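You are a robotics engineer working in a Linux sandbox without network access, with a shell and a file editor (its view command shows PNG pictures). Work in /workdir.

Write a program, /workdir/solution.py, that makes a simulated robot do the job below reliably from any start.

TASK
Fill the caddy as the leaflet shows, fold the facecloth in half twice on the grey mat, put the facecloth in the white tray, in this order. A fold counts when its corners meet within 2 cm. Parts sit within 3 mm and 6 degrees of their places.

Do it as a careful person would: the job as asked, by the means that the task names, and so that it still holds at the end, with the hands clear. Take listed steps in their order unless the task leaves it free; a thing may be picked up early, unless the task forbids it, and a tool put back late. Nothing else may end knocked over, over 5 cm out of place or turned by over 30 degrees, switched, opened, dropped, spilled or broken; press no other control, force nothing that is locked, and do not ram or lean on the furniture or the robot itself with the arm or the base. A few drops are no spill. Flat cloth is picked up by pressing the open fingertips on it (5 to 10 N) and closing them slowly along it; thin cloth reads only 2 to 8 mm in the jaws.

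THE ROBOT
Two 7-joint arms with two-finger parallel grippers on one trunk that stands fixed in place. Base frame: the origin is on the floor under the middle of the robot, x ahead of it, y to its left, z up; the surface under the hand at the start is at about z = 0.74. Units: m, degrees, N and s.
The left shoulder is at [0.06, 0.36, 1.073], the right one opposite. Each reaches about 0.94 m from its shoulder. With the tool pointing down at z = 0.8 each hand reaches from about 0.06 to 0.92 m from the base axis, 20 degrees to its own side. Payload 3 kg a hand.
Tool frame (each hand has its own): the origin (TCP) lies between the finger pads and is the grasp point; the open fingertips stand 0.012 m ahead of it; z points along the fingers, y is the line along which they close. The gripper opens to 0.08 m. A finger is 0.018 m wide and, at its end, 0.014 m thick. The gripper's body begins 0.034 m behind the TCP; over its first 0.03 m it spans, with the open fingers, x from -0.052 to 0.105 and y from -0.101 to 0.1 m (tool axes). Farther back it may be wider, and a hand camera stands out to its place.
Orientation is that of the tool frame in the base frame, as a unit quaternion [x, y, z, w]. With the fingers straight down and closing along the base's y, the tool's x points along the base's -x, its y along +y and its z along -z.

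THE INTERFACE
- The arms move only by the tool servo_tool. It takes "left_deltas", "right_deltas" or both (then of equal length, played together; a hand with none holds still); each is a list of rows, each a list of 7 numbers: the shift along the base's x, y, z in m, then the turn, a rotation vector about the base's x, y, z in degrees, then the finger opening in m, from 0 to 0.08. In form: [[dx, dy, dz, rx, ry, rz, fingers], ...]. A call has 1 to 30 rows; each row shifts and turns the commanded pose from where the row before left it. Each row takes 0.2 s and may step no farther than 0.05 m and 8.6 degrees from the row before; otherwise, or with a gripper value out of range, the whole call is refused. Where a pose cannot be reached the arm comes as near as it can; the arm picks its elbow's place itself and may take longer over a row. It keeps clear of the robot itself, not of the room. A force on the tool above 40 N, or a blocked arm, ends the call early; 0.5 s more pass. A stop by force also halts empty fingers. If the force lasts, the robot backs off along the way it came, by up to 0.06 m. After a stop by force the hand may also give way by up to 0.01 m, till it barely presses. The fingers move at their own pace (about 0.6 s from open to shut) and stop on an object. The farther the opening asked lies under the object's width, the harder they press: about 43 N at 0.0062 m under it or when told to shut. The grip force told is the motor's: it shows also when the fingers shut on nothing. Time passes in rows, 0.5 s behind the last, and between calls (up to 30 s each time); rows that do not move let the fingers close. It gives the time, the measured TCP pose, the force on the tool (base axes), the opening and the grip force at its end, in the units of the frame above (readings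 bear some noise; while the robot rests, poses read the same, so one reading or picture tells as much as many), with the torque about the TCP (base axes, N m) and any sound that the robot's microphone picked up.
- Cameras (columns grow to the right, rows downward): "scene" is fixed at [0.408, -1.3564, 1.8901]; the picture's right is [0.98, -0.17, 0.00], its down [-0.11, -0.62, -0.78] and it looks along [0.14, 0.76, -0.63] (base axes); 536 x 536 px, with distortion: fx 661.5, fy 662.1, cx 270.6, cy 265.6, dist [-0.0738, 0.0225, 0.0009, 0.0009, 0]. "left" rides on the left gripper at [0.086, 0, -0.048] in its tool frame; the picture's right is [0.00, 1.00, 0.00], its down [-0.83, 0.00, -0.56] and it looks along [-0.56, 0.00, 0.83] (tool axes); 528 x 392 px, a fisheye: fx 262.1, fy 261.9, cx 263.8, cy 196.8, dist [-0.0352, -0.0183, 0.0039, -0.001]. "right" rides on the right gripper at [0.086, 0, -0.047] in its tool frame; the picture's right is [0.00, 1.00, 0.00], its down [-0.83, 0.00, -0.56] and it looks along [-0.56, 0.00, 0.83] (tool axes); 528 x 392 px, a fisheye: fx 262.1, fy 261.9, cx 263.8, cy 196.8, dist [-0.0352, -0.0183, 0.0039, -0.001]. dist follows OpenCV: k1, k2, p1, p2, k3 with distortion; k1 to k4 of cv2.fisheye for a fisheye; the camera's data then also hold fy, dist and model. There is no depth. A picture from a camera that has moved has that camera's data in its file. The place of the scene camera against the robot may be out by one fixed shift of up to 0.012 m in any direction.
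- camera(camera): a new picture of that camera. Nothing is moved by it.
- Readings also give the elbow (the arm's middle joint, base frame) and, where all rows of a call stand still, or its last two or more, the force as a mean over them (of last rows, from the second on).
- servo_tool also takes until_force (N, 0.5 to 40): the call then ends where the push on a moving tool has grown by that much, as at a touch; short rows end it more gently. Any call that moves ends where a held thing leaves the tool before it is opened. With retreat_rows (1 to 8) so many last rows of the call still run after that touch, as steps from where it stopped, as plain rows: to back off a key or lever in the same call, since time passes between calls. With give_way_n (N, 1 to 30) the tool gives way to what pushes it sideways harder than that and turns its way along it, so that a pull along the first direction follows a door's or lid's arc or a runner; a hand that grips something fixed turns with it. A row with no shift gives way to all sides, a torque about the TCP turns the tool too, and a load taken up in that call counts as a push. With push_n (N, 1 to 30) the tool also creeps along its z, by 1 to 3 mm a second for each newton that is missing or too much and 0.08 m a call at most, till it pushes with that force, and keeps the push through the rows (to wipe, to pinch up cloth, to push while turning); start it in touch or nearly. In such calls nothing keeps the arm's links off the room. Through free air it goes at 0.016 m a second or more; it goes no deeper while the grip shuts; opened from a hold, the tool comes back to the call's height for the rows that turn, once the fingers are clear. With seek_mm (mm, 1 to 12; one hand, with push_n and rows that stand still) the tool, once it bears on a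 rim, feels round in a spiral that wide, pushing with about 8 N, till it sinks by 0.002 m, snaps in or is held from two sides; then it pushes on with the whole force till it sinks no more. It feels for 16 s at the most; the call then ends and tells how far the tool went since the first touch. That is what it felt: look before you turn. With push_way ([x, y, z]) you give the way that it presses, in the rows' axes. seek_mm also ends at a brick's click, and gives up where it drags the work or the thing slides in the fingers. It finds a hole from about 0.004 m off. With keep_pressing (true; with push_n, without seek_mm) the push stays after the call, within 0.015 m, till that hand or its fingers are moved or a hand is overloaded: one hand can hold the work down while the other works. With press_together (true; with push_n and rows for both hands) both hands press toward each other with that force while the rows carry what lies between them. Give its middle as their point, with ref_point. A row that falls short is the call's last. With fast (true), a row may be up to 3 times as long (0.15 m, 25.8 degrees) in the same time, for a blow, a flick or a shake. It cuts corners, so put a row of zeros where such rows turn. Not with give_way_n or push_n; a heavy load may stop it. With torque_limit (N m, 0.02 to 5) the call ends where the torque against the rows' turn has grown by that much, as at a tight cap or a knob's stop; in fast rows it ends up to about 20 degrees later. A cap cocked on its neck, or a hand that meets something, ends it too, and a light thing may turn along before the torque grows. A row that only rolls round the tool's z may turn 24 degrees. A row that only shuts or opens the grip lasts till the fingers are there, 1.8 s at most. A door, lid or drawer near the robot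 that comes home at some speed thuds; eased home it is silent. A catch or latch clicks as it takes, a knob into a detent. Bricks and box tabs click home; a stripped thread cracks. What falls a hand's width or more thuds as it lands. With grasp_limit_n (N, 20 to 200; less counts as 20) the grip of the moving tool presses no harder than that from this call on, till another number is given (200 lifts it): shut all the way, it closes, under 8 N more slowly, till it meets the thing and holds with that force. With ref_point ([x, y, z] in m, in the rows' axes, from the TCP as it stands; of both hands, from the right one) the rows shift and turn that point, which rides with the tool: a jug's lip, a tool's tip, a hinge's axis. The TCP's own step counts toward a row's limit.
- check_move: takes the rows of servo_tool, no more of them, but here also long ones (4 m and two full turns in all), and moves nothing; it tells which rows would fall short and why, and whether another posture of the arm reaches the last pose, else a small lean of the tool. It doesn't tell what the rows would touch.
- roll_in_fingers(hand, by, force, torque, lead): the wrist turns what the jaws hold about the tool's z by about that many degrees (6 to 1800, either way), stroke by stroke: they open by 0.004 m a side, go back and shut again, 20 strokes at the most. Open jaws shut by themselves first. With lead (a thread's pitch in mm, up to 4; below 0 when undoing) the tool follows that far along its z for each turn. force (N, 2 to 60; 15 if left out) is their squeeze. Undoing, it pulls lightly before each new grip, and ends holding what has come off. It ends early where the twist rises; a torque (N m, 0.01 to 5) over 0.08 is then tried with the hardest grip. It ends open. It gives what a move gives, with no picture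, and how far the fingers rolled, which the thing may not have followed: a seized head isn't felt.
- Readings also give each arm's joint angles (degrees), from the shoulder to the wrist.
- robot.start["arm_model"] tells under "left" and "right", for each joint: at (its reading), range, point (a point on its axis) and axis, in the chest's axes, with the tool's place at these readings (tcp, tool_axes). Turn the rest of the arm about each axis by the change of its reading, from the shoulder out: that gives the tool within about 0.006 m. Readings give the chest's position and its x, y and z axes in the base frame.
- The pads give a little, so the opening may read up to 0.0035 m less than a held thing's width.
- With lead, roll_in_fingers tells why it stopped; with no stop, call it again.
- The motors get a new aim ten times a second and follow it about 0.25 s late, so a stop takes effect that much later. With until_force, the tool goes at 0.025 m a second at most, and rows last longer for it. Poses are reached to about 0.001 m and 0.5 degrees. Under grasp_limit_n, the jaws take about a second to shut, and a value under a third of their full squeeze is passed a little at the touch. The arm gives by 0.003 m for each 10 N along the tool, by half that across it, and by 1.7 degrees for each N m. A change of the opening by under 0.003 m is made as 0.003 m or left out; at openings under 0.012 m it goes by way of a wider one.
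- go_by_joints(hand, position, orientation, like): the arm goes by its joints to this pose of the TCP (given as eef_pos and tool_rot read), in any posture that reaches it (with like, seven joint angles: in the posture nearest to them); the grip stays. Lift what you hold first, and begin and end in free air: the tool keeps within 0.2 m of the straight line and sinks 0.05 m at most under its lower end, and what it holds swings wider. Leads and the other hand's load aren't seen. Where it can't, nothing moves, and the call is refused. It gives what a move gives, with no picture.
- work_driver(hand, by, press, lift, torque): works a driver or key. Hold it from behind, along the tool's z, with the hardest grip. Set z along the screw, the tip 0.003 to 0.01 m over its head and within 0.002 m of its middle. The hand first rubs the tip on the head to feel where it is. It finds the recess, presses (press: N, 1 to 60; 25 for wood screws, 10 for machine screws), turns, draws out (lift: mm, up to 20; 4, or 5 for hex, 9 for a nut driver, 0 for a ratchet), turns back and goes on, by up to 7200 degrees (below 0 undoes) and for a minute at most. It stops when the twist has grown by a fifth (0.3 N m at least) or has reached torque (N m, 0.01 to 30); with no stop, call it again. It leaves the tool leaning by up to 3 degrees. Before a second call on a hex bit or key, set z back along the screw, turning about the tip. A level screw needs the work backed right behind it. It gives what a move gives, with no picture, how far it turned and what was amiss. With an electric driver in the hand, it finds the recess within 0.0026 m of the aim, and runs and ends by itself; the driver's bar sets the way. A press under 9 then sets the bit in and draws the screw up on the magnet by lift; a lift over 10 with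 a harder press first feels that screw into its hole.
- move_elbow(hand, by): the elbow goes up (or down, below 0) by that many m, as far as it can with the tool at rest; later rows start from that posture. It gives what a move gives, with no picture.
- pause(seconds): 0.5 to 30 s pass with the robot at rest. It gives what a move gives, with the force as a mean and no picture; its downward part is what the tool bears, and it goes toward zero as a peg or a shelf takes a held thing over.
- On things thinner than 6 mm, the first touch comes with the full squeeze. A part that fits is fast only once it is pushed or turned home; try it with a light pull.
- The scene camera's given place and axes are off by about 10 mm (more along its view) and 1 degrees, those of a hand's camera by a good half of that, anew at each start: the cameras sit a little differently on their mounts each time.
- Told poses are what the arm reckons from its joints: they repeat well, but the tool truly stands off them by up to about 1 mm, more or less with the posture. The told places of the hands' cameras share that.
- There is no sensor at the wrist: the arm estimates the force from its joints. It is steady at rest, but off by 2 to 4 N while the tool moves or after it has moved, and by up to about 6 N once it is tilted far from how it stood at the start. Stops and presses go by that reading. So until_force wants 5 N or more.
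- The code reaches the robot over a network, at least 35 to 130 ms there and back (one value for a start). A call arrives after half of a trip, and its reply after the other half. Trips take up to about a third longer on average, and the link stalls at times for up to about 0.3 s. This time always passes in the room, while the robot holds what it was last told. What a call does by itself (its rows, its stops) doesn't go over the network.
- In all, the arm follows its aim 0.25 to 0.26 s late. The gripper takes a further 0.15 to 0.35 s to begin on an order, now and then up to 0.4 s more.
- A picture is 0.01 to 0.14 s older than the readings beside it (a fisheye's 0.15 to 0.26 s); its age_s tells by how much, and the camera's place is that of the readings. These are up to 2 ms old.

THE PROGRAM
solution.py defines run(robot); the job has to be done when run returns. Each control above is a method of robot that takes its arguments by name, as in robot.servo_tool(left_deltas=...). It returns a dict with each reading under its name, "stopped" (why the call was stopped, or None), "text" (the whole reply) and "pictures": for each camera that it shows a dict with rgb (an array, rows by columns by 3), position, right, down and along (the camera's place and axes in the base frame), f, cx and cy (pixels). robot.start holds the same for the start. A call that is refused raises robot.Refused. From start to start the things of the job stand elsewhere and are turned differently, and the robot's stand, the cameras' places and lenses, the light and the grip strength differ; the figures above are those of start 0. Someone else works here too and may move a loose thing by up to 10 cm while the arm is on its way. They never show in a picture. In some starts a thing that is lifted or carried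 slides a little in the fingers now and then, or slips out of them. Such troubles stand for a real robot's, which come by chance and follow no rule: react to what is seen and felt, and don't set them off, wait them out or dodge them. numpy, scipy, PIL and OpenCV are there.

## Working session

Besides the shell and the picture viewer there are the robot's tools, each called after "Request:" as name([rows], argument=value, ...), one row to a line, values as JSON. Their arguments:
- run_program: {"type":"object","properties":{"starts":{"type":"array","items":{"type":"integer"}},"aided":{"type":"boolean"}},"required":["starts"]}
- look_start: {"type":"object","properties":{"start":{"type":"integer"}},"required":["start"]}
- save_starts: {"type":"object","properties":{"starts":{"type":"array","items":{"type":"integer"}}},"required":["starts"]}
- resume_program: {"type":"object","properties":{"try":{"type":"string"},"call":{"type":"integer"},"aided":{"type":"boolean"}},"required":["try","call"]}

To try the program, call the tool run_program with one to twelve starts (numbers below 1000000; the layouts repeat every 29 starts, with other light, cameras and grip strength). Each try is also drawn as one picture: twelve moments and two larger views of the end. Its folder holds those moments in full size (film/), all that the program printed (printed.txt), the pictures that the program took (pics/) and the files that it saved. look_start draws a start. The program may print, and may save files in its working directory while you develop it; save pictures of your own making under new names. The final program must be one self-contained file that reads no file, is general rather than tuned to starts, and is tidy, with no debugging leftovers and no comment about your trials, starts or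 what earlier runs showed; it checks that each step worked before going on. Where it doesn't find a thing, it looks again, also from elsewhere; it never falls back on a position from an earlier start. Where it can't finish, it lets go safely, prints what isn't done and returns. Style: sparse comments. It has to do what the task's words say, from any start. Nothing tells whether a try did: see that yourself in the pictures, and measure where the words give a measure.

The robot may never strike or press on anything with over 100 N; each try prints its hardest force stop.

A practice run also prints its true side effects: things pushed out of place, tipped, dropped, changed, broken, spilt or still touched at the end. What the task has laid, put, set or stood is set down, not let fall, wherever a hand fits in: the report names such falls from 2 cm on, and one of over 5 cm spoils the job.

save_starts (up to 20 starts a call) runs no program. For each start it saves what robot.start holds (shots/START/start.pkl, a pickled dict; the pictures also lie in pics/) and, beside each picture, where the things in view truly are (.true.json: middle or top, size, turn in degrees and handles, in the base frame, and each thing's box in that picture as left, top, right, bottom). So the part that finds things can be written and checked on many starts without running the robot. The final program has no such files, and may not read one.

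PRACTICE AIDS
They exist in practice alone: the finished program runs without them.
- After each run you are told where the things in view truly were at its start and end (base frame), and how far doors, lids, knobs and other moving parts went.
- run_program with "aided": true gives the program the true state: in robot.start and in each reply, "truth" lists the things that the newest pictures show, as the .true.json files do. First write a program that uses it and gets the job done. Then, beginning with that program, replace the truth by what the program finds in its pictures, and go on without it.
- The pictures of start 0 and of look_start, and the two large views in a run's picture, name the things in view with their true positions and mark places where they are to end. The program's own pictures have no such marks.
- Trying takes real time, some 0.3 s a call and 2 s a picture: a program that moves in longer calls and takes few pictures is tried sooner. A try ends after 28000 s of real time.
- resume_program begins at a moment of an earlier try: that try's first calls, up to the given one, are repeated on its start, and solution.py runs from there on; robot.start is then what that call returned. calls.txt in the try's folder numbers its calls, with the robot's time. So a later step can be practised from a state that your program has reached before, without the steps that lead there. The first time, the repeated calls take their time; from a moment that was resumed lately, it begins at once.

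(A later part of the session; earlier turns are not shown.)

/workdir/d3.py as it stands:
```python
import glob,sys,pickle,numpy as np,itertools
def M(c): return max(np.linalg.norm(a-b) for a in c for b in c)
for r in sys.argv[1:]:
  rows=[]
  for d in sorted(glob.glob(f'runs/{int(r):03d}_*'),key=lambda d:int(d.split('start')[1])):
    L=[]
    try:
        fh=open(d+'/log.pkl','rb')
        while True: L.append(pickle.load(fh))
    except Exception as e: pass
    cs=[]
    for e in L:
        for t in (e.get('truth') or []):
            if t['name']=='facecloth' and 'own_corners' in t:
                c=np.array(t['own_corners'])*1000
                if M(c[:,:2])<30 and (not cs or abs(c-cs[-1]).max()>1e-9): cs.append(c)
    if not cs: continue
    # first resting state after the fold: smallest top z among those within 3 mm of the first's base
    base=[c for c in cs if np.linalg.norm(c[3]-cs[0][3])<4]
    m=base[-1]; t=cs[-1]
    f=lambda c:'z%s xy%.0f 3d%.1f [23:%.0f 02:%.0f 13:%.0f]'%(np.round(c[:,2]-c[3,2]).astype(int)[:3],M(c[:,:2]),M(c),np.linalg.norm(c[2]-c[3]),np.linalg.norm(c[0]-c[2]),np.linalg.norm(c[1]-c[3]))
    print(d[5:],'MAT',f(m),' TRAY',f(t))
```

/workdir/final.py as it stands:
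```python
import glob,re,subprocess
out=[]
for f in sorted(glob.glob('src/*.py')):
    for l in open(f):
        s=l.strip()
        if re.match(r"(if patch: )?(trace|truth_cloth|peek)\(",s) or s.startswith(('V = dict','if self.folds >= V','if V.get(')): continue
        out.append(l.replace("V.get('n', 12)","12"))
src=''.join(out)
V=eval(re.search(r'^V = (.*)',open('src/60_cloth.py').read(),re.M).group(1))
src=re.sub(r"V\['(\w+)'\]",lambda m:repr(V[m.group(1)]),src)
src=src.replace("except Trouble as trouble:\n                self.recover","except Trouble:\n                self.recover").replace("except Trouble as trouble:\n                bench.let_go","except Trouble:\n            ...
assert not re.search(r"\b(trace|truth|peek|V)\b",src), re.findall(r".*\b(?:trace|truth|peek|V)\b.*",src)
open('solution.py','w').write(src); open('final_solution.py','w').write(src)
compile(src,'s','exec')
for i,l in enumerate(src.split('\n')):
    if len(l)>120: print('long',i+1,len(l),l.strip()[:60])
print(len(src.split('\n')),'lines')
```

Request:
run_program(starts=[474,475,476,478,479,480,481,482,484,493,496,501], aided=true)

```text
start 474: the program ran to its end; ended at 243 s after 106 calls; force stops 0; side effects: none; picture: runs/110_start474/film.png
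truly, at the start (base frame, m): manicure caddy middle [0.785, 0.229, 0.752], turned -85.0 degrees; hand mist bottle middle [0.606, 0.334, 0.783], turned -144.0 degrees; cotton pad jar middle [0.549, 0.266, 0.765], turned -80.0 degrees; buffer block middle [0.609, 0.227, 0.782], turned -88.0 degrees; hand balm tub middle [0.667, 0.142, 0.766], turned 80.0 degrees; finger bowl middle [0.759, 0.414, 0.757], turned 171.0 degrees; cuticle oil dropper middle [0.65, 0.46, 0.775], turned 39.0 degrees; scrubbing brush middle [0.563, 0.15, 0.752], turned 119.0 degrees; wooden jar lid middle [0.576, -0.303, 0.753], turned 110.0 degrees; facecloth middle [0.73, -0.087, 0.743], its own corners [[0.598, 0.082, 0.743], [0.571, -0.218, 0.743], [0.852, -0.25, 0.743], [0.88, 0.05, 0.744]], 100% lying open; grey mat top [0.695, -0.06, 0.74], turned -90.0 degrees; tray top [0.761, -0.406, 0.744], turned -97.0 degrees; white tray middle [0.761, -0.406, 0.755], turned -97.0 degrees
truly, at the end (base frame, m): manicure caddy middle [0.785, 0.229, 0.752], turned -85.0 degrees; hand mist bottle middle [0.606, 0.334, 0.783], turned -144.0 degrees; cotton pad jar middle [0.549, 0.266, 0.765], turned -80.0 degrees; buffer block middle [0.609, 0.227, 0.782], turned -88.0 degrees; hand balm tub middle [0.667, 0.142, 0.766], turned 80.0 degrees; finger bowl middle [0.759, 0.414, 0.757], turned 171.0 degrees; cuticle oil dropper middle [0.65, 0.46, 0.775], turned 39.0 degrees; scrubbing brush middle [0.563, 0.15, 0.752], turned 119.0 degrees; wooden jar lid middle [0.576, -0.303, 0.753], turned 110.0 degrees; facecloth middle [0.758, -0.401, 0.762], its own corners [[0.69, -0.464, 0.75], [0.674, -0.453, 0.747], [0.684, -0.466, 0.762], [0.742, -0.464, 0.747]], 27% lying open; grey mat top [0.695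, -0.06, 0.74], turned -90.0 degrees; tray top [0.761, -0.406, 0.744], turned -97.0 degrees; white tray middle [0.761, -0.406, 0.755], turned -97.0 degrees

start 475: the program ran to its end; ended at 226 s after 96 calls; force stops 0; side effects: none; picture: runs/110_start475/film.png
truly, at the start (base frame, m): manicure caddy middle [0.785, 0.373, 0.752], turned -84.0 degrees; hand mist bottle middle [0.664, 0.511, 0.783], turned -67.0 degrees; cotton pad jar middle [0.522, 0.44, 0.765], turned -28.0 degrees; buffer block middle [0.609, 0.369, 0.782], turned -84.0 degrees; hand balm tub middle [0.644, 0.27, 0.766], turned 167.0 degrees; finger bowl middle [0.614, 0.595, 0.757], turned -14.0 degrees; cuticle oil dropper middle [0.668, 0.364, 0.775], turned 124.0 degrees; scrubbing brush middle [0.57, 0.289, 0.752], turned -123.0 degrees; wooden jar lid middle [0.558, -0.184, 0.753], turned 165.0 degrees; facecloth middle [0.722, 0.044, 0.743], its own corners [[0.586, 0.21, 0.743], [0.566, -0.091, 0.743], [0.848, -0.116, 0.743], [0.869, 0.185, 0.744]], 100% lying open; grey mat top [0.695, 0.04, 0.74], turned -90.0 degrees; tray top [0.811, -0.295, 0.744], turned -124.0 degrees
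truly, at the end (base frame, m): manicure caddy middle [0.785, 0.373, 0.752], turned -84.0 degrees; hand mist bottle middle [0.664, 0.511, 0.783], turned -67.0 degrees; cotton pad jar middle [0.522, 0.44, 0.765], turned -28.0 degrees; buffer block middle [0.609, 0.369, 0.782], turned -84.0 degrees; hand balm tub middle [0.644, 0.27, 0.766], turned 167.0 degrees; finger bowl middle [0.614, 0.595, 0.757], turned -14.0 degrees; cuticle oil dropper middle [0.668, 0.364, 0.775], turned 124.0 degrees; scrubbing brush middle [0.57, 0.289, 0.752], turned -123.0 degrees; wooden jar lid middle [0.558, -0.184, 0.753], turned 165.0 degrees; facecloth middle [0.8, -0.298, 0.76], its own corners [[0.701, -0.298, 0.752], [0.706, -0.299, 0.764], [0.719, -0.314, 0.765], [0.71, -0.294, 0.747]], 26% lying open; grey mat top [0.695, 0.04, 0.74], turned -90.0 degrees; tray top [0.811, -0.295, 0.744], turned -124.0 degrees; white tray middle [0.811, -0.295, 0.755], turned -124.0 degrees

start 476: the program ran to its end; ended at 252 s after 111 calls; force stops 0; side effects: none; picture: runs/110_start476/film.png
truly, at the start (base frame, m): manicure caddy middle [0.796, 0.247, 0.752], turned -95.0 degrees; hand mist bottle middle [0.686, 0.359, 0.783], turned 83.0 degrees; cotton pad jar middle [0.774, 0.467, 0.765], turned 18.0 degrees; buffer block middle [0.619, 0.138, 0.782], turned 160.0 degrees; hand balm tub middle [0.618, 0.194, 0.766], turned 102.0 degrees; finger bowl middle [0.604, 0.384, 0.757], turned -26.0 degrees; cuticle oil dropper middle [0.554, 0.315, 0.775], turned 103.0 degrees; scrubbing brush middle [0.664, 0.299, 0.752], turned -173.0 degrees; wooden jar lid middle [0.581, -0.272, 0.753], turned -175.0 degrees; facecloth middle [0.708, -0.087,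 0.743], its own corners [[0.548, 0.055, 0.743], [0.576, -0.244, 0.743], [0.858, -0.224, 0.743], [0.831, 0.075, 0.744]], 100% lying open; grey mat top [0.695, -0.06, 0.74], turned -90.0 degrees; tray top [0.782, -0.425, 0.744], turned -84.0 degrees; white tray middle [0.782, -0.425, 0.755], turned -84.0 degrees
truly, at the end (base frame, m): manicure caddy middle [0.796, 0.247, 0.752], turned -95.0 degrees; hand mist bottle middle [0.686, 0.359, 0.783], turned 83.0 degrees; cotton pad jar middle [0.774, 0.467, 0.765], turned 18.0 degrees; buffer block middle [0.619, 0.138, 0.782], turned 160.0 degrees; hand balm tub middle [0.618, 0.194, 0.766], turned 102.0 degrees; finger bowl middle [0.604, 0.384, 0.757], turned -26.0 degrees; scrubbing brush middle [0.664, 0.299, 0.752], turned -173.0 degrees; wooden jar lid middle [0.581, -0.272, 0.753], turned -175.0 degrees; facecloth middle [0.782, -0.431, 0.76], its own corners [[0.703, -0.494, 0.753], [0.709, -0.491, 0.761], [0.722, -0.495, 0.765], [0.71, -0.492, 0.747]], 28% lying open; grey mat top [0.695, -0.06, 0.74], turned -90.0 degrees; tray top [0.782, -0.425, 0.744], turned -84.0 degrees; white tray middle [0.782, -0.425, 0.755], turned -84.0 degrees

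start 478: the program ran to its end; ended at 224 s after 98 calls; force stops 0; side effects: none; picture: runs/110_start478/film.png
truly, at the start (base frame, m): manicure caddy middle [0.82, 0.175, 0.752], turned -93.0 degrees; hand mist bottle middle [0.655, 0.064, 0.783], turned -158.0 degrees; cotton pad jar middle [0.716, 0.367, 0.765], turned -76.0 degrees; buffer block middle [0.652, 0.151, 0.782], turned -165.0 degrees; hand balm tub middle [0.641, 0.231, 0.766], turned -68.0 degrees; finger bowl middle [0.56, 0.382, 0.757], turned -40.0 degrees; cuticle oil dropper middle [0.583, 0.189, 0.775], turned -34.0 degrees; scrubbing brush middle [0.574, 0.106, 0.752], turned -91.0 degrees; wooden jar lid middle [0.655, -0.453, 0.753], turned -117.0 degrees; facecloth middle [0.706, -0.186, 0.743], its own corners [[0.537, -0.055, 0.743], [0.584, -0.352, 0.743], [0.865, -0.313, 0.743], [0.818, -0.016, 0.744]], 100% lying open; grey mat top [0.695, -0.16, 0.74], turned -90.0 degrees; tray top [0.832, -0.497, 0.744], turned -96.0 degrees; white tray middle [0.832, -0.497, 0.755], turned -96.0 degrees
truly, at the end (base frame, m): manicure caddy middle [0.82, 0.175, 0.752], turned -93.0 degrees; hand mist bottle middle [0.655, 0.064, 0.783], turned -158.0 degrees; cotton pad jar middle [0.716, 0.367, 0.765], turned -76.0 degrees; buffer block middle [0.652, 0.151, 0.782], turned -165.0 degrees; finger bowl middle [0.56, 0.382, 0.757], turned -40.0 degrees; cuticle oil dropper middle [0.583, 0.189, 0.775], turned -34.0 degrees; scrubbing brush middle [0.574, 0.106, 0.752], turned -91.0 degrees; wooden jar lid middle [0.655, -0.453, 0.753], turned -117.0 degrees; facecloth middle [0.835, -0.502, 0.758], its own corners [[0.742, -0.545, 0.752], [0.748, -0.538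, 0.761], [0.752, -0.534, 0.766], [0.755, -0.549, 0.747]], 28% lying open; grey mat top [0.695, -0.16, 0.74], turned -90.0 degrees; tray top [0.832, -0.497, 0.744], turned -96.0 degrees; white tray middle [0.832, -0.497, 0.755], turned -96.0 degrees

start 479: the program ran to its end; ended at 136 s after 61 calls; force stops 0; side effects: none; picture: runs/110_start479/film.png
truly, at the start (base frame, m): manicure caddy middle [0.793, 0.304, 0.752], turned -96.0 degrees; hand mist bottle middle [0.659, 0.256, 0.783], turned -3.0 degrees; cotton pad jar middle [0.617, 0.348, 0.765], turned -52.0 degrees; buffer block middle [0.775, 0.468, 0.782], turned 155.0 degrees; hand balm tub middle [0.713, 0.137, 0.766], turned 90.0 degrees; finger bowl middle [0.551, 0.221, 0.757], turned -64.0 degrees; cuticle oil dropper middle [0.623, 0.167, 0.775], turned -82.0 degrees; scrubbing brush middle [0.651, 0.415, 0.752], turned 179.0 degrees; wooden jar lid middle [0.612, -0.34, 0.753], turned -9.0 degrees; facecloth middle [0.72, -0.062, 0.743], its own corners [[0.564, 0.085, 0.743], [0.583, -0.215, 0.743], [0.866, -0.204, 0.743], [0.848, 0.096, 0.744]], 100% lying open; grey mat top [0.695, -0.06, 0.74], turned -90.0 degrees; tray top [0.795, -0.416, 0.744], turned -103.0 degrees
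truly, at the end (base frame, m): manicure caddy middle [0.793, 0.304, 0.752], turned -96.0 degrees; hand mist bottle middle [0.659, 0.256, 0.783], turned -3.0 degrees; cotton pad jar middle [0.617, 0.348, 0.765], turned -52.0 degrees; buffer block middle [0.775, 0.468, 0.782], turned 155.0 degrees; hand balm tub middle [0.713, 0.137, 0.766], turned 90.0 degrees; finger bowl middle [0.551, 0.221, 0.757], turned -64.0 degrees; cuticle oil dropper middle [0.623, 0.167, 0.775], turned -82.0 degrees; scrubbing brush middle [0.651, 0.415, 0.752], turned 179.0 degrees; wooden jar lid middle [0.612, -0.34, 0.753], turned -9.0 degrees; facecloth middle [0.625, -0.057, 0.746], its own corners [[0.777, 0.019, 0.748], [0.481, -0.004, 0.74], [0.474, -0.009, 0.728], [0.768, 0.018, 0.743]], 51% lying open; grey mat top [0.695, -0.06, 0.74], turned -90.0 degrees; tray top [0.795, -0.416, 0.744], turned -103.0 degrees; white tray middle [0.795, -0.416, 0.755], turned -103.0 degrees

start 480: the program ran to its end; ended at 223 s after 95 calls; force stops 0; side effects: none; picture: runs/110_start480/film.png
truly, at the start (base frame, m): manicure caddy middle [0.752, 0.221, 0.752], turned 92.0 degrees; hand mist bottle middle [0.841, 0.385, 0.783], turned 78.0 degrees; cotton pad jar middle [0.812, 0.491, 0.765], turned -120.0 degrees; buffer block middle [0.749, 0.4, 0.782], turned 4.0 degrees; hand balm tub middle [0.564, 0.354, 0.766], turned 49.0 degrees; finger bowl middle [0.578, 0.503, 0.757], turned -29.0 degrees; cuticle oil dropper middle [0.62, 0.294, 0.775], turned -128.0 degrees; scrubbing brush middle [0.598, 0.151, 0.752], turned 126.0 degrees; wooden jar lid middle [0.593, -0.416, 0.753], turned -78.0 degrees; facecloth middle [0.707, -0.082, 0.743],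 its own corners [[0.543, 0.056, 0.743], [0.579, -0.243, 0.743], [0.861, -0.215, 0.743], [0.826, 0.083, 0.744]], 100% lying open; grey mat top [0.695, -0.06, 0.74], turned -90.0 degrees; tray top [0.788, -0.383, 0.744], turned -72.0 degrees
truly, at the end (base frame, m): manicure caddy middle [0.752, 0.221, 0.752], turned 92.0 degrees; hand mist bottle middle [0.841, 0.385, 0.783], turned 78.0 degrees; cotton pad jar middle [0.812, 0.491, 0.765], turned -120.0 degrees; buffer block middle [0.749, 0.4, 0.782], turned 4.0 degrees; hand balm tub middle [0.564, 0.354, 0.766], turned 49.0 degrees; finger bowl middle [0.578, 0.503, 0.757], turned -29.0 degrees; cuticle oil dropper middle [0.62, 0.294, 0.775], turned -128.0 degrees; scrubbing brush middle [0.598, 0.151, 0.752], turned 126.0 degrees; wooden jar lid middle [0.593, -0.416, 0.753], turned -78.0 degrees; facecloth middle [0.786, -0.384, 0.758], its own corners [[0.726, -0.469, 0.752], [0.73, -0.461, 0.76], [0.734, -0.461, 0.765], [0.739, -0.467, 0.747]], 28% lying open; grey mat top [0.695, -0.06, 0.74], turned -90.0 degrees; tray top [0.788, -0.383, 0.744], turned -72.0 degrees; white tray middle [0.788, -0.383, 0.755], turned -72.0 degrees

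start 481: the program ran to its end; ended at 226 s after 97 calls; force stops 0; side effects: none; picture: runs/110_start481/film.png
truly, at the start (base frame, m): manicure caddy middle [0.835, 0.34, 0.752], turned -87.0 degrees; hand mist bottle middle [0.665, 0.371, 0.783], turned -71.0 degrees; cotton pad jar middle [0.675, 0.274, 0.765], turned -107.0 degrees; buffer block middle [0.804, 0.542, 0.782], turned 50.0 degrees; hand balm tub middle [0.689, 0.184, 0.766], turned -1.0 degrees; finger bowl middle [0.66, 0.518, 0.757], turned 9.0 degrees; cuticle oil dropper middle [0.766, 0.18, 0.775], turned -162.0 degrees; scrubbing brush middle [0.608, 0.403, 0.752], turned 86.0 degrees; wooden jar lid middle [0.663, -0.336, 0.753], turned -51.0 degrees; facecloth middle [0.773, -0.036, 0.743], its own corners [[0.626, 0.12, 0.743], [0.626, -0.181, 0.743], [0.91, -0.187, 0.743], [0.91, 0.114, 0.744]], 100% lying open; grey mat top [0.745, -0.01, 0.74], turned -90.0 degrees; tray top [0.857, -0.311, 0.744], turned -95.0 degrees; white tray middle [0.857, -0.311, 0.755], turned -95.0 degrees
truly, at the end (base frame, m): manicure caddy middle [0.835, 0.34, 0.752], turned -87.0 degrees; hand mist bottle middle [0.665, 0.371, 0.783], turned -71.0 degrees; cotton pad jar middle [0.675, 0.274, 0.765], turned -107.0 degrees; buffer block middle [0.804, 0.542, 0.782], turned 50.0 degrees; hand balm tub middle [0.689, 0.184, 0.766], turned -1.0 degrees; finger bowl middle [0.66, 0.518, 0.757], turned 9.0 degrees; cuticle oil dropper middle [0.766, 0.18, 0.775], turned -162.0 degrees; scrubbing brush middle [0.608, 0.403, 0.752], turned 86.0 degrees; wooden jar lid middle [0.663, -0.336, 0.753], turned -51.0 degrees; facecloth middle [0.859, -0.316, 0.756], its own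 corners [[0.768, -0.372, 0.753], [0.774, -0.363, 0.761], [0.788, -0.369, 0.765], [0.778, -0.367, 0.747]], 28% lying open; grey mat top [0.745, -0.01, 0.74], turned -90.0 degrees; tray top [0.857, -0.311, 0.744], turned -95.0 degrees; white tray middle [0.857, -0.311, 0.755], turned -95.0 degrees

start 482: the program ran to its end; ended at 226 s after 96 calls; force stops 0; side effects: none; picture: runs/110_start482/film.png
truly, at the start (base frame, m): manicure caddy middle [0.788, 0.153, 0.752], turned -87.0 degrees; hand mist bottle middle [0.648, 0.266, 0.783], turned -120.0 degrees; cotton pad jar middle [0.657, 0.395, 0.765], turned 55.0 degrees; buffer block middle [0.653, 0.119, 0.782], turned 123.0 degrees; hand balm tub middle [0.675, 0.041, 0.766], turned -10.0 degrees; finger bowl middle [0.549, 0.261, 0.757], turned -154.0 degrees; cuticle oil dropper middle [0.732, 0.351, 0.775], turned -140.0 degrees; scrubbing brush middle [0.556, 0.084, 0.752], turned -106.0 degrees; wooden jar lid middle [0.558, -0.471, 0.753], turned -37.0 degrees; facecloth middle [0.729, -0.173, 0.743], its own corners [[0.575, -0.024, 0.743], [0.59, -0.325, 0.743], [0.873, -0.317, 0.743], [0.858, -0.016, 0.744]], 100% lying open; grey mat top [0.695, -0.16, 0.74], turned -90.0 degrees; tray top [0.729, -0.461, 0.744], turned -97.0 degrees; white tray middle [0.729, -0.461, 0.755], turned -97.0 degrees
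truly, at the end (base frame, m): manicure caddy middle [0.788, 0.153, 0.752], turned -87.0 degrees; hand mist bottle middle [0.648, 0.266, 0.783], turned -120.0 degrees; cotton pad jar middle [0.657, 0.395, 0.765], turned 55.0 degrees; buffer block middle [0.653, 0.119, 0.782], turned 123.0 degrees; hand balm tub middle [0.675, 0.041, 0.766], turned -10.0 degrees; finger bowl middle [0.549, 0.261, 0.757], turned -154.0 degrees; cuticle oil dropper middle [0.732, 0.351, 0.775], turned -140.0 degrees; scrubbing brush middle [0.556, 0.084, 0.752], turned -106.0 degrees; wooden jar lid middle [0.558, -0.471, 0.753], turned -37.0 degrees; facecloth middle [0.732, -0.465, 0.755], its own corners [[0.636, -0.514, 0.752], [0.642, -0.503, 0.761], [0.656, -0.506, 0.766], [0.648, -0.512, 0.747]], 29% lying open; grey mat top [0.695, -0.16, 0.74], turned -90.0 degrees; tray top [0.729, -0.461, 0.744], turned -97.0 degrees; white tray middle [0.729, -0.461, 0.755], turned -97.0 degrees

start 484: the program ran to its end; ended at 182 s after 76 calls; force stops 0; side effects: none; picture: runs/110_start484/film.png
truly, at the start (base frame, m): manicure caddy middle [0.846, 0.371, 0.752], turned 89.0 degrees; hand mist bottle middle [0.745, 0.457, 0.783], turned -81.0 degrees; cotton pad jar middle [0.789, 0.578, 0.765], turned 2.0 degrees; buffer block middle [0.651, 0.233, 0.782], turned -4.0 degrees; hand balm tub middle [0.715, 0.239, 0.766], turned -69.0 degrees; finger bowl middle [0.62, 0.525, 0.757], turned 3.0 degrees; cuticle oil dropper middle [0.676, 0.429, 0.775], turned 143.0 degrees; scrubbing brush middle [0.673, 0.369, 0.752], turned 167.0 degrees; wooden jar lid middle [0.614, -0.297, 0.753], turned -117.0 degrees; facecloth middle [0.769, 0.021,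 0.743], its own corners [[0.63, 0.184, 0.743], [0.615, -0.117, 0.743], [0.898, -0.136, 0.743], [0.913, 0.164, 0.744]], 100% lying open; grey mat top [0.745, 0.04, 0.74], turned -90.0 degrees; tray top [0.787, -0.31, 0.744], turned -93.0 degrees
truly, at the end (base frame, m): manicure caddy middle [0.846, 0.371, 0.752], turned 89.0 degrees; hand mist bottle middle [0.745, 0.457, 0.783], turned -81.0 degrees; cotton pad jar middle [0.789, 0.578, 0.765], turned 2.0 degrees; buffer block middle [0.651, 0.233, 0.782], turned -4.0 degrees; hand balm tub middle [0.715, 0.239, 0.766], turned -69.0 degrees; finger bowl middle [0.62, 0.525, 0.757], turned 3.0 degrees; cuticle oil dropper middle [0.676, 0.429, 0.775], turned 143.0 degrees; scrubbing brush middle [0.673, 0.369, 0.752], turned 167.0 degrees; wooden jar lid middle [0.614, -0.297, 0.753], turned -117.0 degrees; facecloth middle [0.582, -0.046, 0.749], its own corners [[0.528, -0.108, 0.702], [0.515, -0.101, 0.714], [0.518, -0.105, 0.732], [0.536, -0.108, 0.699]], 24% lying open; grey mat top [0.745, 0.04, 0.74], turned -90.0 degrees; tray top [0.787, -0.31, 0.744], turned -93.0 degrees; white tray middle [0.787, -0.31, 0.755], turned -93.0 degrees

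start 493: the program ran to its end; ended at 231 s after 95 calls; force stops 0; side effects: none; picture: runs/110_start493/film.png
truly, at the start (base frame, m): manicure caddy middle [0.792, 0.342, 0.752], turned 83.0 degrees; hand mist bottle middle [0.736, 0.498, 0.783], turned 88.0 degrees; cotton pad jar middle [0.603, 0.276, 0.765], turned -163.0 degrees; buffer block middle [0.83, 0.144, 0.782], turned -1.0 degrees; hand balm tub middle [0.605, 0.152, 0.766], turned -49.0 degrees; finger bowl middle [0.561, 0.355, 0.757], turned -81.0 degrees; cuticle oil dropper middle [0.676, 0.507, 0.775], turned 61.0 degrees; scrubbing brush middle [0.7, 0.133, 0.752], turned 173.0 degrees; wooden jar lid middle [0.529, -0.31, 0.753], turned 125.0 degrees; facecloth middle [0.693, -0.086, 0.743], its own corners [[0.53, 0.054, 0.743], [0.563, -0.246, 0.743], [0.845, -0.221, 0.743], [0.813, 0.078, 0.744]], 100% lying open; grey mat top [0.695, -0.06, 0.74], turned -90.0 degrees; tray top [0.736, -0.393, 0.744], turned -90.0 degrees; white tray middle [0.736, -0.393, 0.755], turned -90.0 degrees
truly, at the end (base frame, m): manicure caddy middle [0.792, 0.342, 0.752], turned 83.0 degrees; hand mist bottle middle [0.736, 0.498, 0.783], turned 88.0 degrees; cotton pad jar middle [0.603, 0.276, 0.765], turned -163.0 degrees; buffer block middle [0.83, 0.144, 0.782], turned -1.0 degrees; hand balm tub middle [0.605, 0.152, 0.766], turned -49.0 degrees; finger bowl middle [0.561, 0.355, 0.757], turned -81.0 degrees; cuticle oil dropper middle [0.676, 0.507, 0.775], turned 61.0 degrees; scrubbing brush middle [0.7, 0.133, 0.752], turned 173.0 degrees; wooden jar lid middle [0.529, -0.31, 0.753], turned 125.0 degrees; facecloth middle [0.726, -0.392, 0.758], its own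 corners [[0.65, -0.463, 0.75], [0.663, -0.462, 0.763], [0.672, -0.464, 0.766], [0.659, -0.467, 0.747]], 27% lying open; grey mat top [0.695, -0.06, 0.74], turned -90.0 degrees; tray top [0.736, -0.393, 0.744], turned -90.0 degrees; white tray middle [0.736, -0.393, 0.755], turned -90.0 degrees

start 496: the program ran to its end; ended at 220 s after 96 calls; force stops 0; side effects: none; picture: runs/110_start496/film.png
truly, at the start (base frame, m): manicure caddy middle [0.776, 0.211, 0.752], turned -96.0 degrees; hand mist bottle middle [0.568, 0.383, 0.783], turned 156.0 degrees; cotton pad jar middle [0.571, 0.227, 0.765], turned 38.0 degrees; buffer block middle [0.747, 0.382, 0.782], turned 96.0 degrees; hand balm tub middle [0.645, 0.261, 0.766], turned 168.0 degrees; finger bowl middle [0.561, 0.314, 0.757], turned -100.0 degrees; cuticle oil dropper middle [0.657, 0.135, 0.775], turned 173.0 degrees; scrubbing brush middle [0.562, 0.109, 0.752], turned -53.0 degrees; wooden jar lid middle [0.581, -0.396, 0.753], turned -5.0 degrees; facecloth middle [0.739, -0.105, 0.743], its own corners [[0.591, 0.05, 0.743], [0.594, -0.252, 0.743], [0.878, -0.254, 0.743], [0.874, 0.047, 0.744]], 100% lying open; grey mat top [0.695, -0.11, 0.74], turned -90.0 degrees; tray top [0.822, -0.437, 0.744], turned -79.0 degrees; white tray middle [0.822, -0.437, 0.755], turned -79.0 degrees
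truly, at the end (base frame, m): manicure caddy middle [0.776, 0.211, 0.752], turned -96.0 degrees; hand mist bottle middle [0.568, 0.383, 0.783], turned 156.0 degrees; cotton pad jar middle [0.571, 0.227, 0.765], turned 38.0 degrees; buffer block middle [0.747, 0.382, 0.782], turned 96.0 degrees; hand balm tub middle [0.645, 0.261, 0.766], turned 168.0 degrees; finger bowl middle [0.561, 0.314, 0.757], turned -100.0 degrees; cuticle oil dropper middle [0.657, 0.135, 0.775], turned 173.0 degrees; scrubbing brush middle [0.562, 0.109, 0.752], turned -53.0 degrees; wooden jar lid middle [0.581, -0.396, 0.753], turned -5.0 degrees; facecloth middle [0.825, -0.437, 0.759], its own corners [[0.757, -0.513, 0.752], [0.764, -0.506, 0.76], [0.766, -0.507, 0.765], [0.766, -0.51, 0.747]], 27% lying open; grey mat top [0.695, -0.11, 0.74], turned -90.0 degrees; tray top [0.822, -0.437, 0.744], turned -79.0 degrees; white tray middle [0.822, -0.437, 0.755], turned -79.0 degrees

start 501: the program ran to its end; ended at 262 s after 114 calls; force stops 0; side effects: none; picture: runs/110_start501/film.png
truly, at the start (base frame, m): manicure caddy middle [0.851, 0.355, 0.752], turned -78.0 degrees; hand mist bottle middle [0.731, 0.537, 0.783], turned -128.0 degrees; cotton pad jar middle [0.716, 0.238, 0.765], turned -171.0 degrees; buffer block middle [0.628, 0.626, 0.782], turned -117.0 degrees; hand balm tub middle [0.609, 0.256, 0.766], turned 68.0 degrees; finger bowl middle [0.656, 0.474, 0.757], turned 172.0 degrees; cuticle oil dropper middle [0.727, 0.598, 0.775], turned -133.0 degrees; scrubbing brush middle [0.678, 0.39, 0.752], turned -16.0 degrees; wooden jar lid middle [0.637, -0.191, 0.753], turned -89.0 degrees; facecloth middle [0.721, 0.045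, 0.743], its own corners [[0.565, 0.192, 0.743], [0.584, -0.108, 0.743], [0.867, -0.097, 0.743], [0.849, 0.203, 0.744]], 100% lying open; grey mat top [0.745, 0.04, 0.74], turned -90.0 degrees; tray top [0.823, -0.294, 0.744], turned -107.0 degrees
truly, at the end (base frame, m): manicure caddy middle [0.851, 0.355, 0.752], turned -78.0 degrees; hand mist bottle middle [0.731, 0.537, 0.783], turned -128.0 degrees; cotton pad jar middle [0.716, 0.238, 0.765], turned -171.0 degrees; buffer block middle [0.628, 0.626, 0.782], turned -117.0 degrees; hand balm tub middle [0.609, 0.256, 0.766], turned 68.0 degrees; finger bowl middle [0.656, 0.474, 0.757], turned 172.0 degrees; cuticle oil dropper middle [0.727, 0.598, 0.775], turned -133.0 degrees; scrubbing brush middle [0.678, 0.39, 0.752], turned -16.0 degrees; wooden jar lid middle [0.637, -0.191, 0.753], turned -89.0 degrees; facecloth middle [0.821, -0.296, 0.758], its own corners [[0.724, -0.331, 0.751], [0.731, -0.326, 0.759], [0.733, -0.323, 0.765], [0.739, -0.337, 0.747]], 28% lying open; grey mat top [0.745, 0.04, 0.74], turned -90.0 degrees; tray top [0.823, -0.294, 0.744], turned -107.0 degrees; white tray middle [0.823, -0.294, 0.755], turned -107.0 degrees
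```

```bash
cd /workdir && python3 sd.py 110; python3 d3.py 110; for d in runs/110_*; do grep -h " lean " $d/out.txt | awk '{printf "%s ",$3}'; echo -n "| "; done
```

```text
474 ln:(55,55,55,45,20),f0:.029 L-6,1 R7,0 L1,5 R0,-5 op4.9 =(-6,1)(4,16)(-7,0)M19 t87 =(-3,7)(8,20)(-1,18)M21 t75 =(-4,7)(8,20)(-3,22)M22 t74 op12.2
    TRAY(-2,7) =(-3,52)(7,69)(-6,58)M69 t81
475 ln:(55,55,55,45,0),f0:.032 L-8,3 R0,3 L3,8 R1,0 op5.0 =(-8,4)(-4,4)(-5,-11)M15 t75 =(-7,8)(-3,14)(-6,7)M14 t67 op10.6
    TRAY(-1,1) =(-9,4)(-6,0)(-10,-20)M24 t91
476 ln:(45,45,45,45,20),f0:.032 L-4,4 R3,4 L4,4 R1,-1 op5.0 =(-4,3)(0,4)(-3,-8)M12 t75 =(-4,7)(-1,12)(-5,4)M12 t73 op9.6
    TRAY(2,-2) =(-2,7)(1,1)(-3,-12)M19 t83
478 ln:(55,55,55,45,0),f0:.032 L2,9 R-4,9 L10,-3 R5,4 op5.6 =(2,11)(7,7)(12,7)M14 t75 =(2,13)(9,12)(12,11)M16 t75 op10.0
    TRAY(7,1) =(0,14)(8,10)(13,7)M15 t77
479 ln:(45,45,45,45,20),f0:.032 L0,9 R-3,8 L9,1 R7,5 !!131.9 TROUBLE the facecloth does not lie neatly
480 ln:(55,55,55,45,20),f0:.029 L1,9 R-1,8 L9,-1 R5,3 op5.6 =(2,9)(5,8)(7,3)M9 t74 =(1,10)(3,13)(4,8)M13 t75 op9.9
    TRAY(3,3) =(1,13)(8,8)(7,4)M13 t80
481 ln:(55,55,55,45,0),f0:.032 L-9,3 R-1,2 L4,8 R0,1 op5.0 =(-8,3)(-4,2)(-5,-12)M15 t75 =(-7,10)(-3,13)(-5,4)M14 t66 op9.2
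    TRAY(7,-1) =(-7,9)(3,5)(0,-10)M20 t73
482 ln:(45,45,45,45,20),f0:.032 L-9,3 R-3,4 L5,9 R0,3 op5.3 =(-8,5)(-3,5)(-2,-8)M14 t77 =(-7,10)(-2,14)(0,6)M14 t66 op9.5
    TRAY(6,0) =(-5,11)(7,8)(8,-6)M22 t71
484 ln:(55,55,55,45,0),f0:.032 L1,7 R1,6 L7,0 R3,0 op4.9 =(1,7)(9,8)(6,-2)M12 t87 =(0,8)(6,21)(2,18)M22 t86 !!178.6 TROUBLE the facecloth does not lie neatly
493 ln:(55,55,55,45,0),f0:.032 L3,9 R-1,8 L10,-3 R5,2 op5.2 =(4,9)(7,4)(10,-4)M14 t77 =(2,9)(6,14)(4,11)M15 t74 op12.0
    TRAY(-8,2) =(4,9)(5,-4)(2,-13)M22 t82
496 ln:(55,55,55,45,0),f0:.032 L2,8 R-1,8 L8,-2 R3,2 op5.4 =(2,9)(5,6)(5,3)M9 t79 =(1,10)(3,13)(2,10)M13 t76 op9.9
    TRAY(5,2) =(-2,9)(4,2)(3,0)M11 t81
501 ln:(55,55,55,45,20),f0:.029 L2,10 R-4,9 L11,-1 R6,5 op4.7 =(2,11)(6,7)(10,7)M12 t75 =(1,13)(6,13)(9,11)M14 t74 op8.7
    TRAY(4,3) =(0,16)(7,12)(11,11)M16 t77
110_start474 MAT z[ 6 14 17] xy19 3d21.6 [23:18 02:11 13:22]  TRAY z[27 16 81] xy22 3d81.2 [23:81 02:54 13:27]
110_start475 MAT z[ 6 14 18] xy15 3d21.5 [23:21 02:19 13:15]  TRAY z[ 5 17 18] xy24 3d28.4 [23:28 02:27 13:18]
110_start476 MAT z[ 6 14 19] xy12 3d20.7 [23:21 02:17 13:15]  TRAY z[ 6 14 18] xy19 3d22.5 [23:22 02:22 13:14]
110_start478 MAT z[ 6 14 19] xy14 3d23.5 [23:24 02:17 13:17]  TRAY z[ 5 14 19] xy15 3d24.4 [23:24 02:20 13:19]
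110_start480 MAT z[ 6 13 19] xy9 3d20.5 [23:20 02:16 13:16]  TRAY z[ 5 13 18] xy13 3d19.6 [23:20 02:17 13:17]
110_start481 MAT z[ 6 14 18] xy15 3d22.2 [23:22 02:19 13:15]  TRAY z[ 6 14 18] xy20 3d23.5 [23:21 02:24 13:15]
110_start482 MAT z[ 6 14 18] xy14 3d19.8 [23:20 02:19 13:15]  TRAY z[ 5 14 19] xy22 3d25.7 [23:21 02:26 13:18]
110_start484 MAT z[ 6 15 18] xy12 3d19.2 [23:19 02:16 13:19]  TRAY z[ 3 15 33] xy22 3d37.7 [23:38 02:32 13:27]
110_start493 MAT z[ 6 14 19] xy14 3d21.7 [23:22 02:19 13:16]  TRAY z[ 3 16 19] xy22 3d27.2 [23:23 02:27 13:17]
110_start496 MAT z[ 6 13 19] xy9 3d20.0 [23:20 02:14 13:15]  TRAY z[ 5 13 18] xy11 3d18.2 [23:18 02:17 13:14]
110_start501 MAT z[ 6 13 19] xy12 3d22.6 [23:23 02:16 13:16]  TRAY z[ 4 12 18] xy16 3d23.6 [23:24 02:18 13:18]
55 55 55 40 20 | 55 55 55 45 0 | 45 45 45 40 20 | 55 55 45 30 0 | 45 45 45 40 10 | 55 55 55 40 20 | 55 55 50 35 0 | 45 45 45 30 15 | 55 55 45 30 0 | 55 55 55 40 0 | 55 55 50 35 0 | 55 55 45 30 15 | 
```

```bash
cd /workdir && cp src/60_cloth.py /tmp/60_lean.py && cp src_old8/60_cloth.py src/ && tail -8 runs/110_start479/out.txt | cut -c1-200; tail -9 runs/110_start484/out.txt| cut -c1-200; grep -n -A14 "off -17" runs/110_start474/out.txt | cut -c1-200 | tail -30; ls runs/110_start479/pics | tail -3;  ls runs/110_start484/pics | tail -3; cat mont.py
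```

```text
116.3 ## 1 [[563, 98], [552, -203], [555, -211], [563, 89]] top 0.781 0.53
116.3 off -87.231 [-86.1  -5.7]
124.1   call 56 press r [0.6258, -0.0596, 0.7595] F[-2.3, -0.7, 7.0] op0.0698 g0.1 
127.5   call 57 drag r [0.625, -0.0593, 0.7592] F[3.5, 0.2, 6.9] op0.0697 g0.1 
131.9   pic 16 call 60 outline 
131.9 outline 1 [[477.7, -8.6], [486.8, -125.0], [776.0, -117.2], [779.0, 18.4]] [295.8 126.1] 2.779
131.9 ## 1 [[777, 19], [481, -4], [474, -9], [768, 18]] top 0.774 0.51
131.9 TROUBLE the facecloth does not lie neatly
151.6   pic 18 call 66 into_tray 
151.6 off 179.703 [161.   -4.2]
160.1   call 70 press r [0.7485, -0.0441, 0.7709] F[-1.3, -1.3, 7.0] op0.0698 g0.0 
166.7   call 71 drag r [0.7246, -0.0433, 0.7702] F[3.2, -0.8, 7.8] op0.0695 g0.2 
173.1   call 72 drag r [0.5777, -0.0406, 0.7666] F[1.8, -1.6, 4.6] op0.07 g0.4 
178.6   pic 19 call 75 outline 
178.6 outline 2 [[523.1, 17.4], [515.2, -100.0], [653.1, -117.8], [653.8, 23.2]] [134.4 129.3] -2.241
178.6 ## 2 [[528, -108], [515, -101], [518, -105], [536, -108]] top 0.786 0.24
178.6 TROUBLE the facecloth does not lie neatly
44:152.3 off -179.472 [167.2 -11.9]
45-161.3   call 71 press r [0.705, -0.0496, 0.7708] F[-1.8, -2.1, 6.7] op0.0699 g0.1 
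46-168.0   call 72 drag r [0.6815, -0.0488, 0.7707] F[1.0, -1.1, 7.1] op0.0695 g0.0 
47-174.6   call 73 drag r [0.5329, -0.0398, 0.7672] F[-1.4, -1.3, 4.8] op0.0703 g0.5 
48-175.5   call 74 drag r [0.5291, -0.0392, 0.7662] F[0.0, -1.9, 4.6] op0.0703 g1.3 
49-181.1   pic 20 call 77 outline 
50-181.1 outline 2 [[444.1, 7.9], [475.6, -110.2], [620.8, -95.9], [587.7, 40.7]] [146.3 131.4] 11.606
51-181.1 ## 2 [[487, -114], [472, -106], [476, -114], [493, -109]] top 0.775 0.25
52-181.1 off -11.606 [-5.2 12.4]
53-187.9   call 81 press r [0.5322, -0.039, 0.7657] F[-2.6, -3.4, 8.0] op0.0699 g0.7 
54-189.6   call 82 drag r [0.535, -0.0507, 0.7658] F[-1.9, 2.7, 7.7] op0.0699 g0.0 
55-193.1   pic 21 call 85 outline 
56-193.1 outline 2 [[459.7, 19.2], [465.4, -105.0], [607.7, -126.1], [606.8, 14.5]] [145.3 132.4] -1.99
57-193.1 ## 2 [[481, -111], [468, -99], [466, -111], [488, -107]] top 0.774 0.26
58-193.1 off 1.99 [ -2.3 -15.8]
069_right.png
079_right.json
079_right.png
085_right.png
096_right.json
096_right.png
import sys,glob,cv2,numpy as np
def mont(files,cols=4,w=400,out='v/m.png'):
    ims=[]
    for f in files:
        im=cv2.imread(f); 
        if 'scene' not in f and 'film' not in f: im=im[::-1,::-1].copy()
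        im=cv2.resize(im,(w,w*3//4),interpolation=cv2.INTER_AREA); cv2.putText(im,f.split('start')[1].replace('/pics/',' ').replace('.png',''),(3,14),0,0.45,(0,255,255),1); ims.append(im)
    while len(ims)%cols: ims.append(0*ims[0])
    cv2.imwrite(out,np.vstack([np.hstack(ims[i:i+cols]) for i in range(0,len(ims),cols)]))
```

```bash
cd /workdir && diff -r src src_old8; python3 final.py && diff solution.py good_099.py; cat un.py; cp solution.py cand_111.py
```

```text
1536 lines
1245c1245
< FLAP = (0.025, -0.003)
---
> FLAP = (0.0245, -0.004)
1383c1383
<         for attempt in range(5):
---
>         for _ in range(5):
1385c1385
<             if abs(turn) < 5 and -0.006 - 0.0015 * attempt < off[0] < 0.005 and abs(off[1]) < 0.03:
---
>             if abs(turn) < 5 and -0.007 < off[0] < 0.005 and abs(off[1]) < 0.03:
1387d1386
<             shift = end - patch.middle if abs(turn) > 20 else -off
1389,1390c1388,1389
<             goal = patch.middle + 1.035 * shift - (0.003, 0)
<             self.drag('right', patch.middle, goal, -turn / 2, turn + np.clip(0.2 * turn, -3, 3))
---
>             lead = 0.035 * (end - patch.middle) - (0.003, 0)
>             self.drag('right', patch.middle, end + lead, -turn / 2, turn + np.clip(0.2 * turn, -3, 3))
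import numpy as np,sys
def show(s,c,yaw):
    c=np.array(c)*1000; a=np.radians((yaw+45)%90-45)
    ex=np.array([-np.sin(a),np.cos(a)]); ey=-np.array([np.cos(a),np.sin(a)])
    m=np.c_[(c[:,:2]-c[3,:2])@ex,(c[:,:2]-c[3,:2])@ey]
    M=max(np.linalg.norm(a[:2]-b[:2]) for a in c for b in c); M3=max(np.linalg.norm(a-b) for a in c for b in c)
    print(s,np.round(m[:3]).astype(int).tolist(),'M%.1f'%M,'3d %.1f'%M3); return m[:3]
if __name__=='__main__':
  D={3001:([[0.754, -0.556, 0.753], [0.739, -0.547, 0.759], [0.752, -0.546, 0.764], [0.762, -0.548, 0.747]],-96),
  3002:([[0.698, -0.455, 0.753], [0.697, -0.443, 0.761], [0.71, -0.442, 0.765], [0.707, -0.453, 0.747]],-103),
  3003:([[0.727, -0.468, 0.753], [0.724, -0.461, 0.76], [0.734, -0.455, 0.766], [0.731, -0.463, 0.747]],-72),
  3004:([[0.759, -0.375, 0.753], [0.762, -0.366, 0.761], [0.778, -0.369, 0.765], [0.767, -0.369, 0.747]],-95),
  3005:([[0.638, -0.52, 0.753], [0.641, -0.513, 0.761], [0.655, -0.51, 0.766], [0.649, -0.513, 0.747]],-97),
  3006:([[0.698, -0.518, 0.753], [0.701, -0.514, 0.761], [0.714, -0.515, 0.765], [0.708, -0.513, 0.747]],-102),
  3007:([[0.701, -0.371, 0.753], [0.696, -0.363, 0.761], [0.709, -0.361, 0.765], [0.711, -0.364, 0.747]],-93),
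  3008:([[0.667, -0.361, 0.752], [0.655, -0.353, 0.76], [0.67, -0.357, 0.765], [0.674, -0.353, 0.747]],-89),
  3009:([[0.724, -0.384, 0.753], [0.729, -0.383, 0.761], [0.74, -0.389, 0.765], [0.735, -0.381, 0.747]],-127),
  3010:([[0.695, -0.319, 0.753], [0.701, -0.312, 0.761], [0.715, -0.318, 0.766], [0.705, -0.316, 0.748]],-118),
  3011:([[0.625, -0.464, 0.753], [0.629, -0.459, 0.761], [0.641, -0.457, 0.765], [0.634, -0.456, 0.747]],-90),
  3012:([[0.661, -0.51, 0.753], [0.659, -0.505, 0.761], [0.67, -0.5, 0.765], [0.669, -0.502, 0.747]],-77)}
  m=np.array([show(s,*v) for s,v in D.items()]); print(m.mean(0).round(1),m.std(0).round(1))
```

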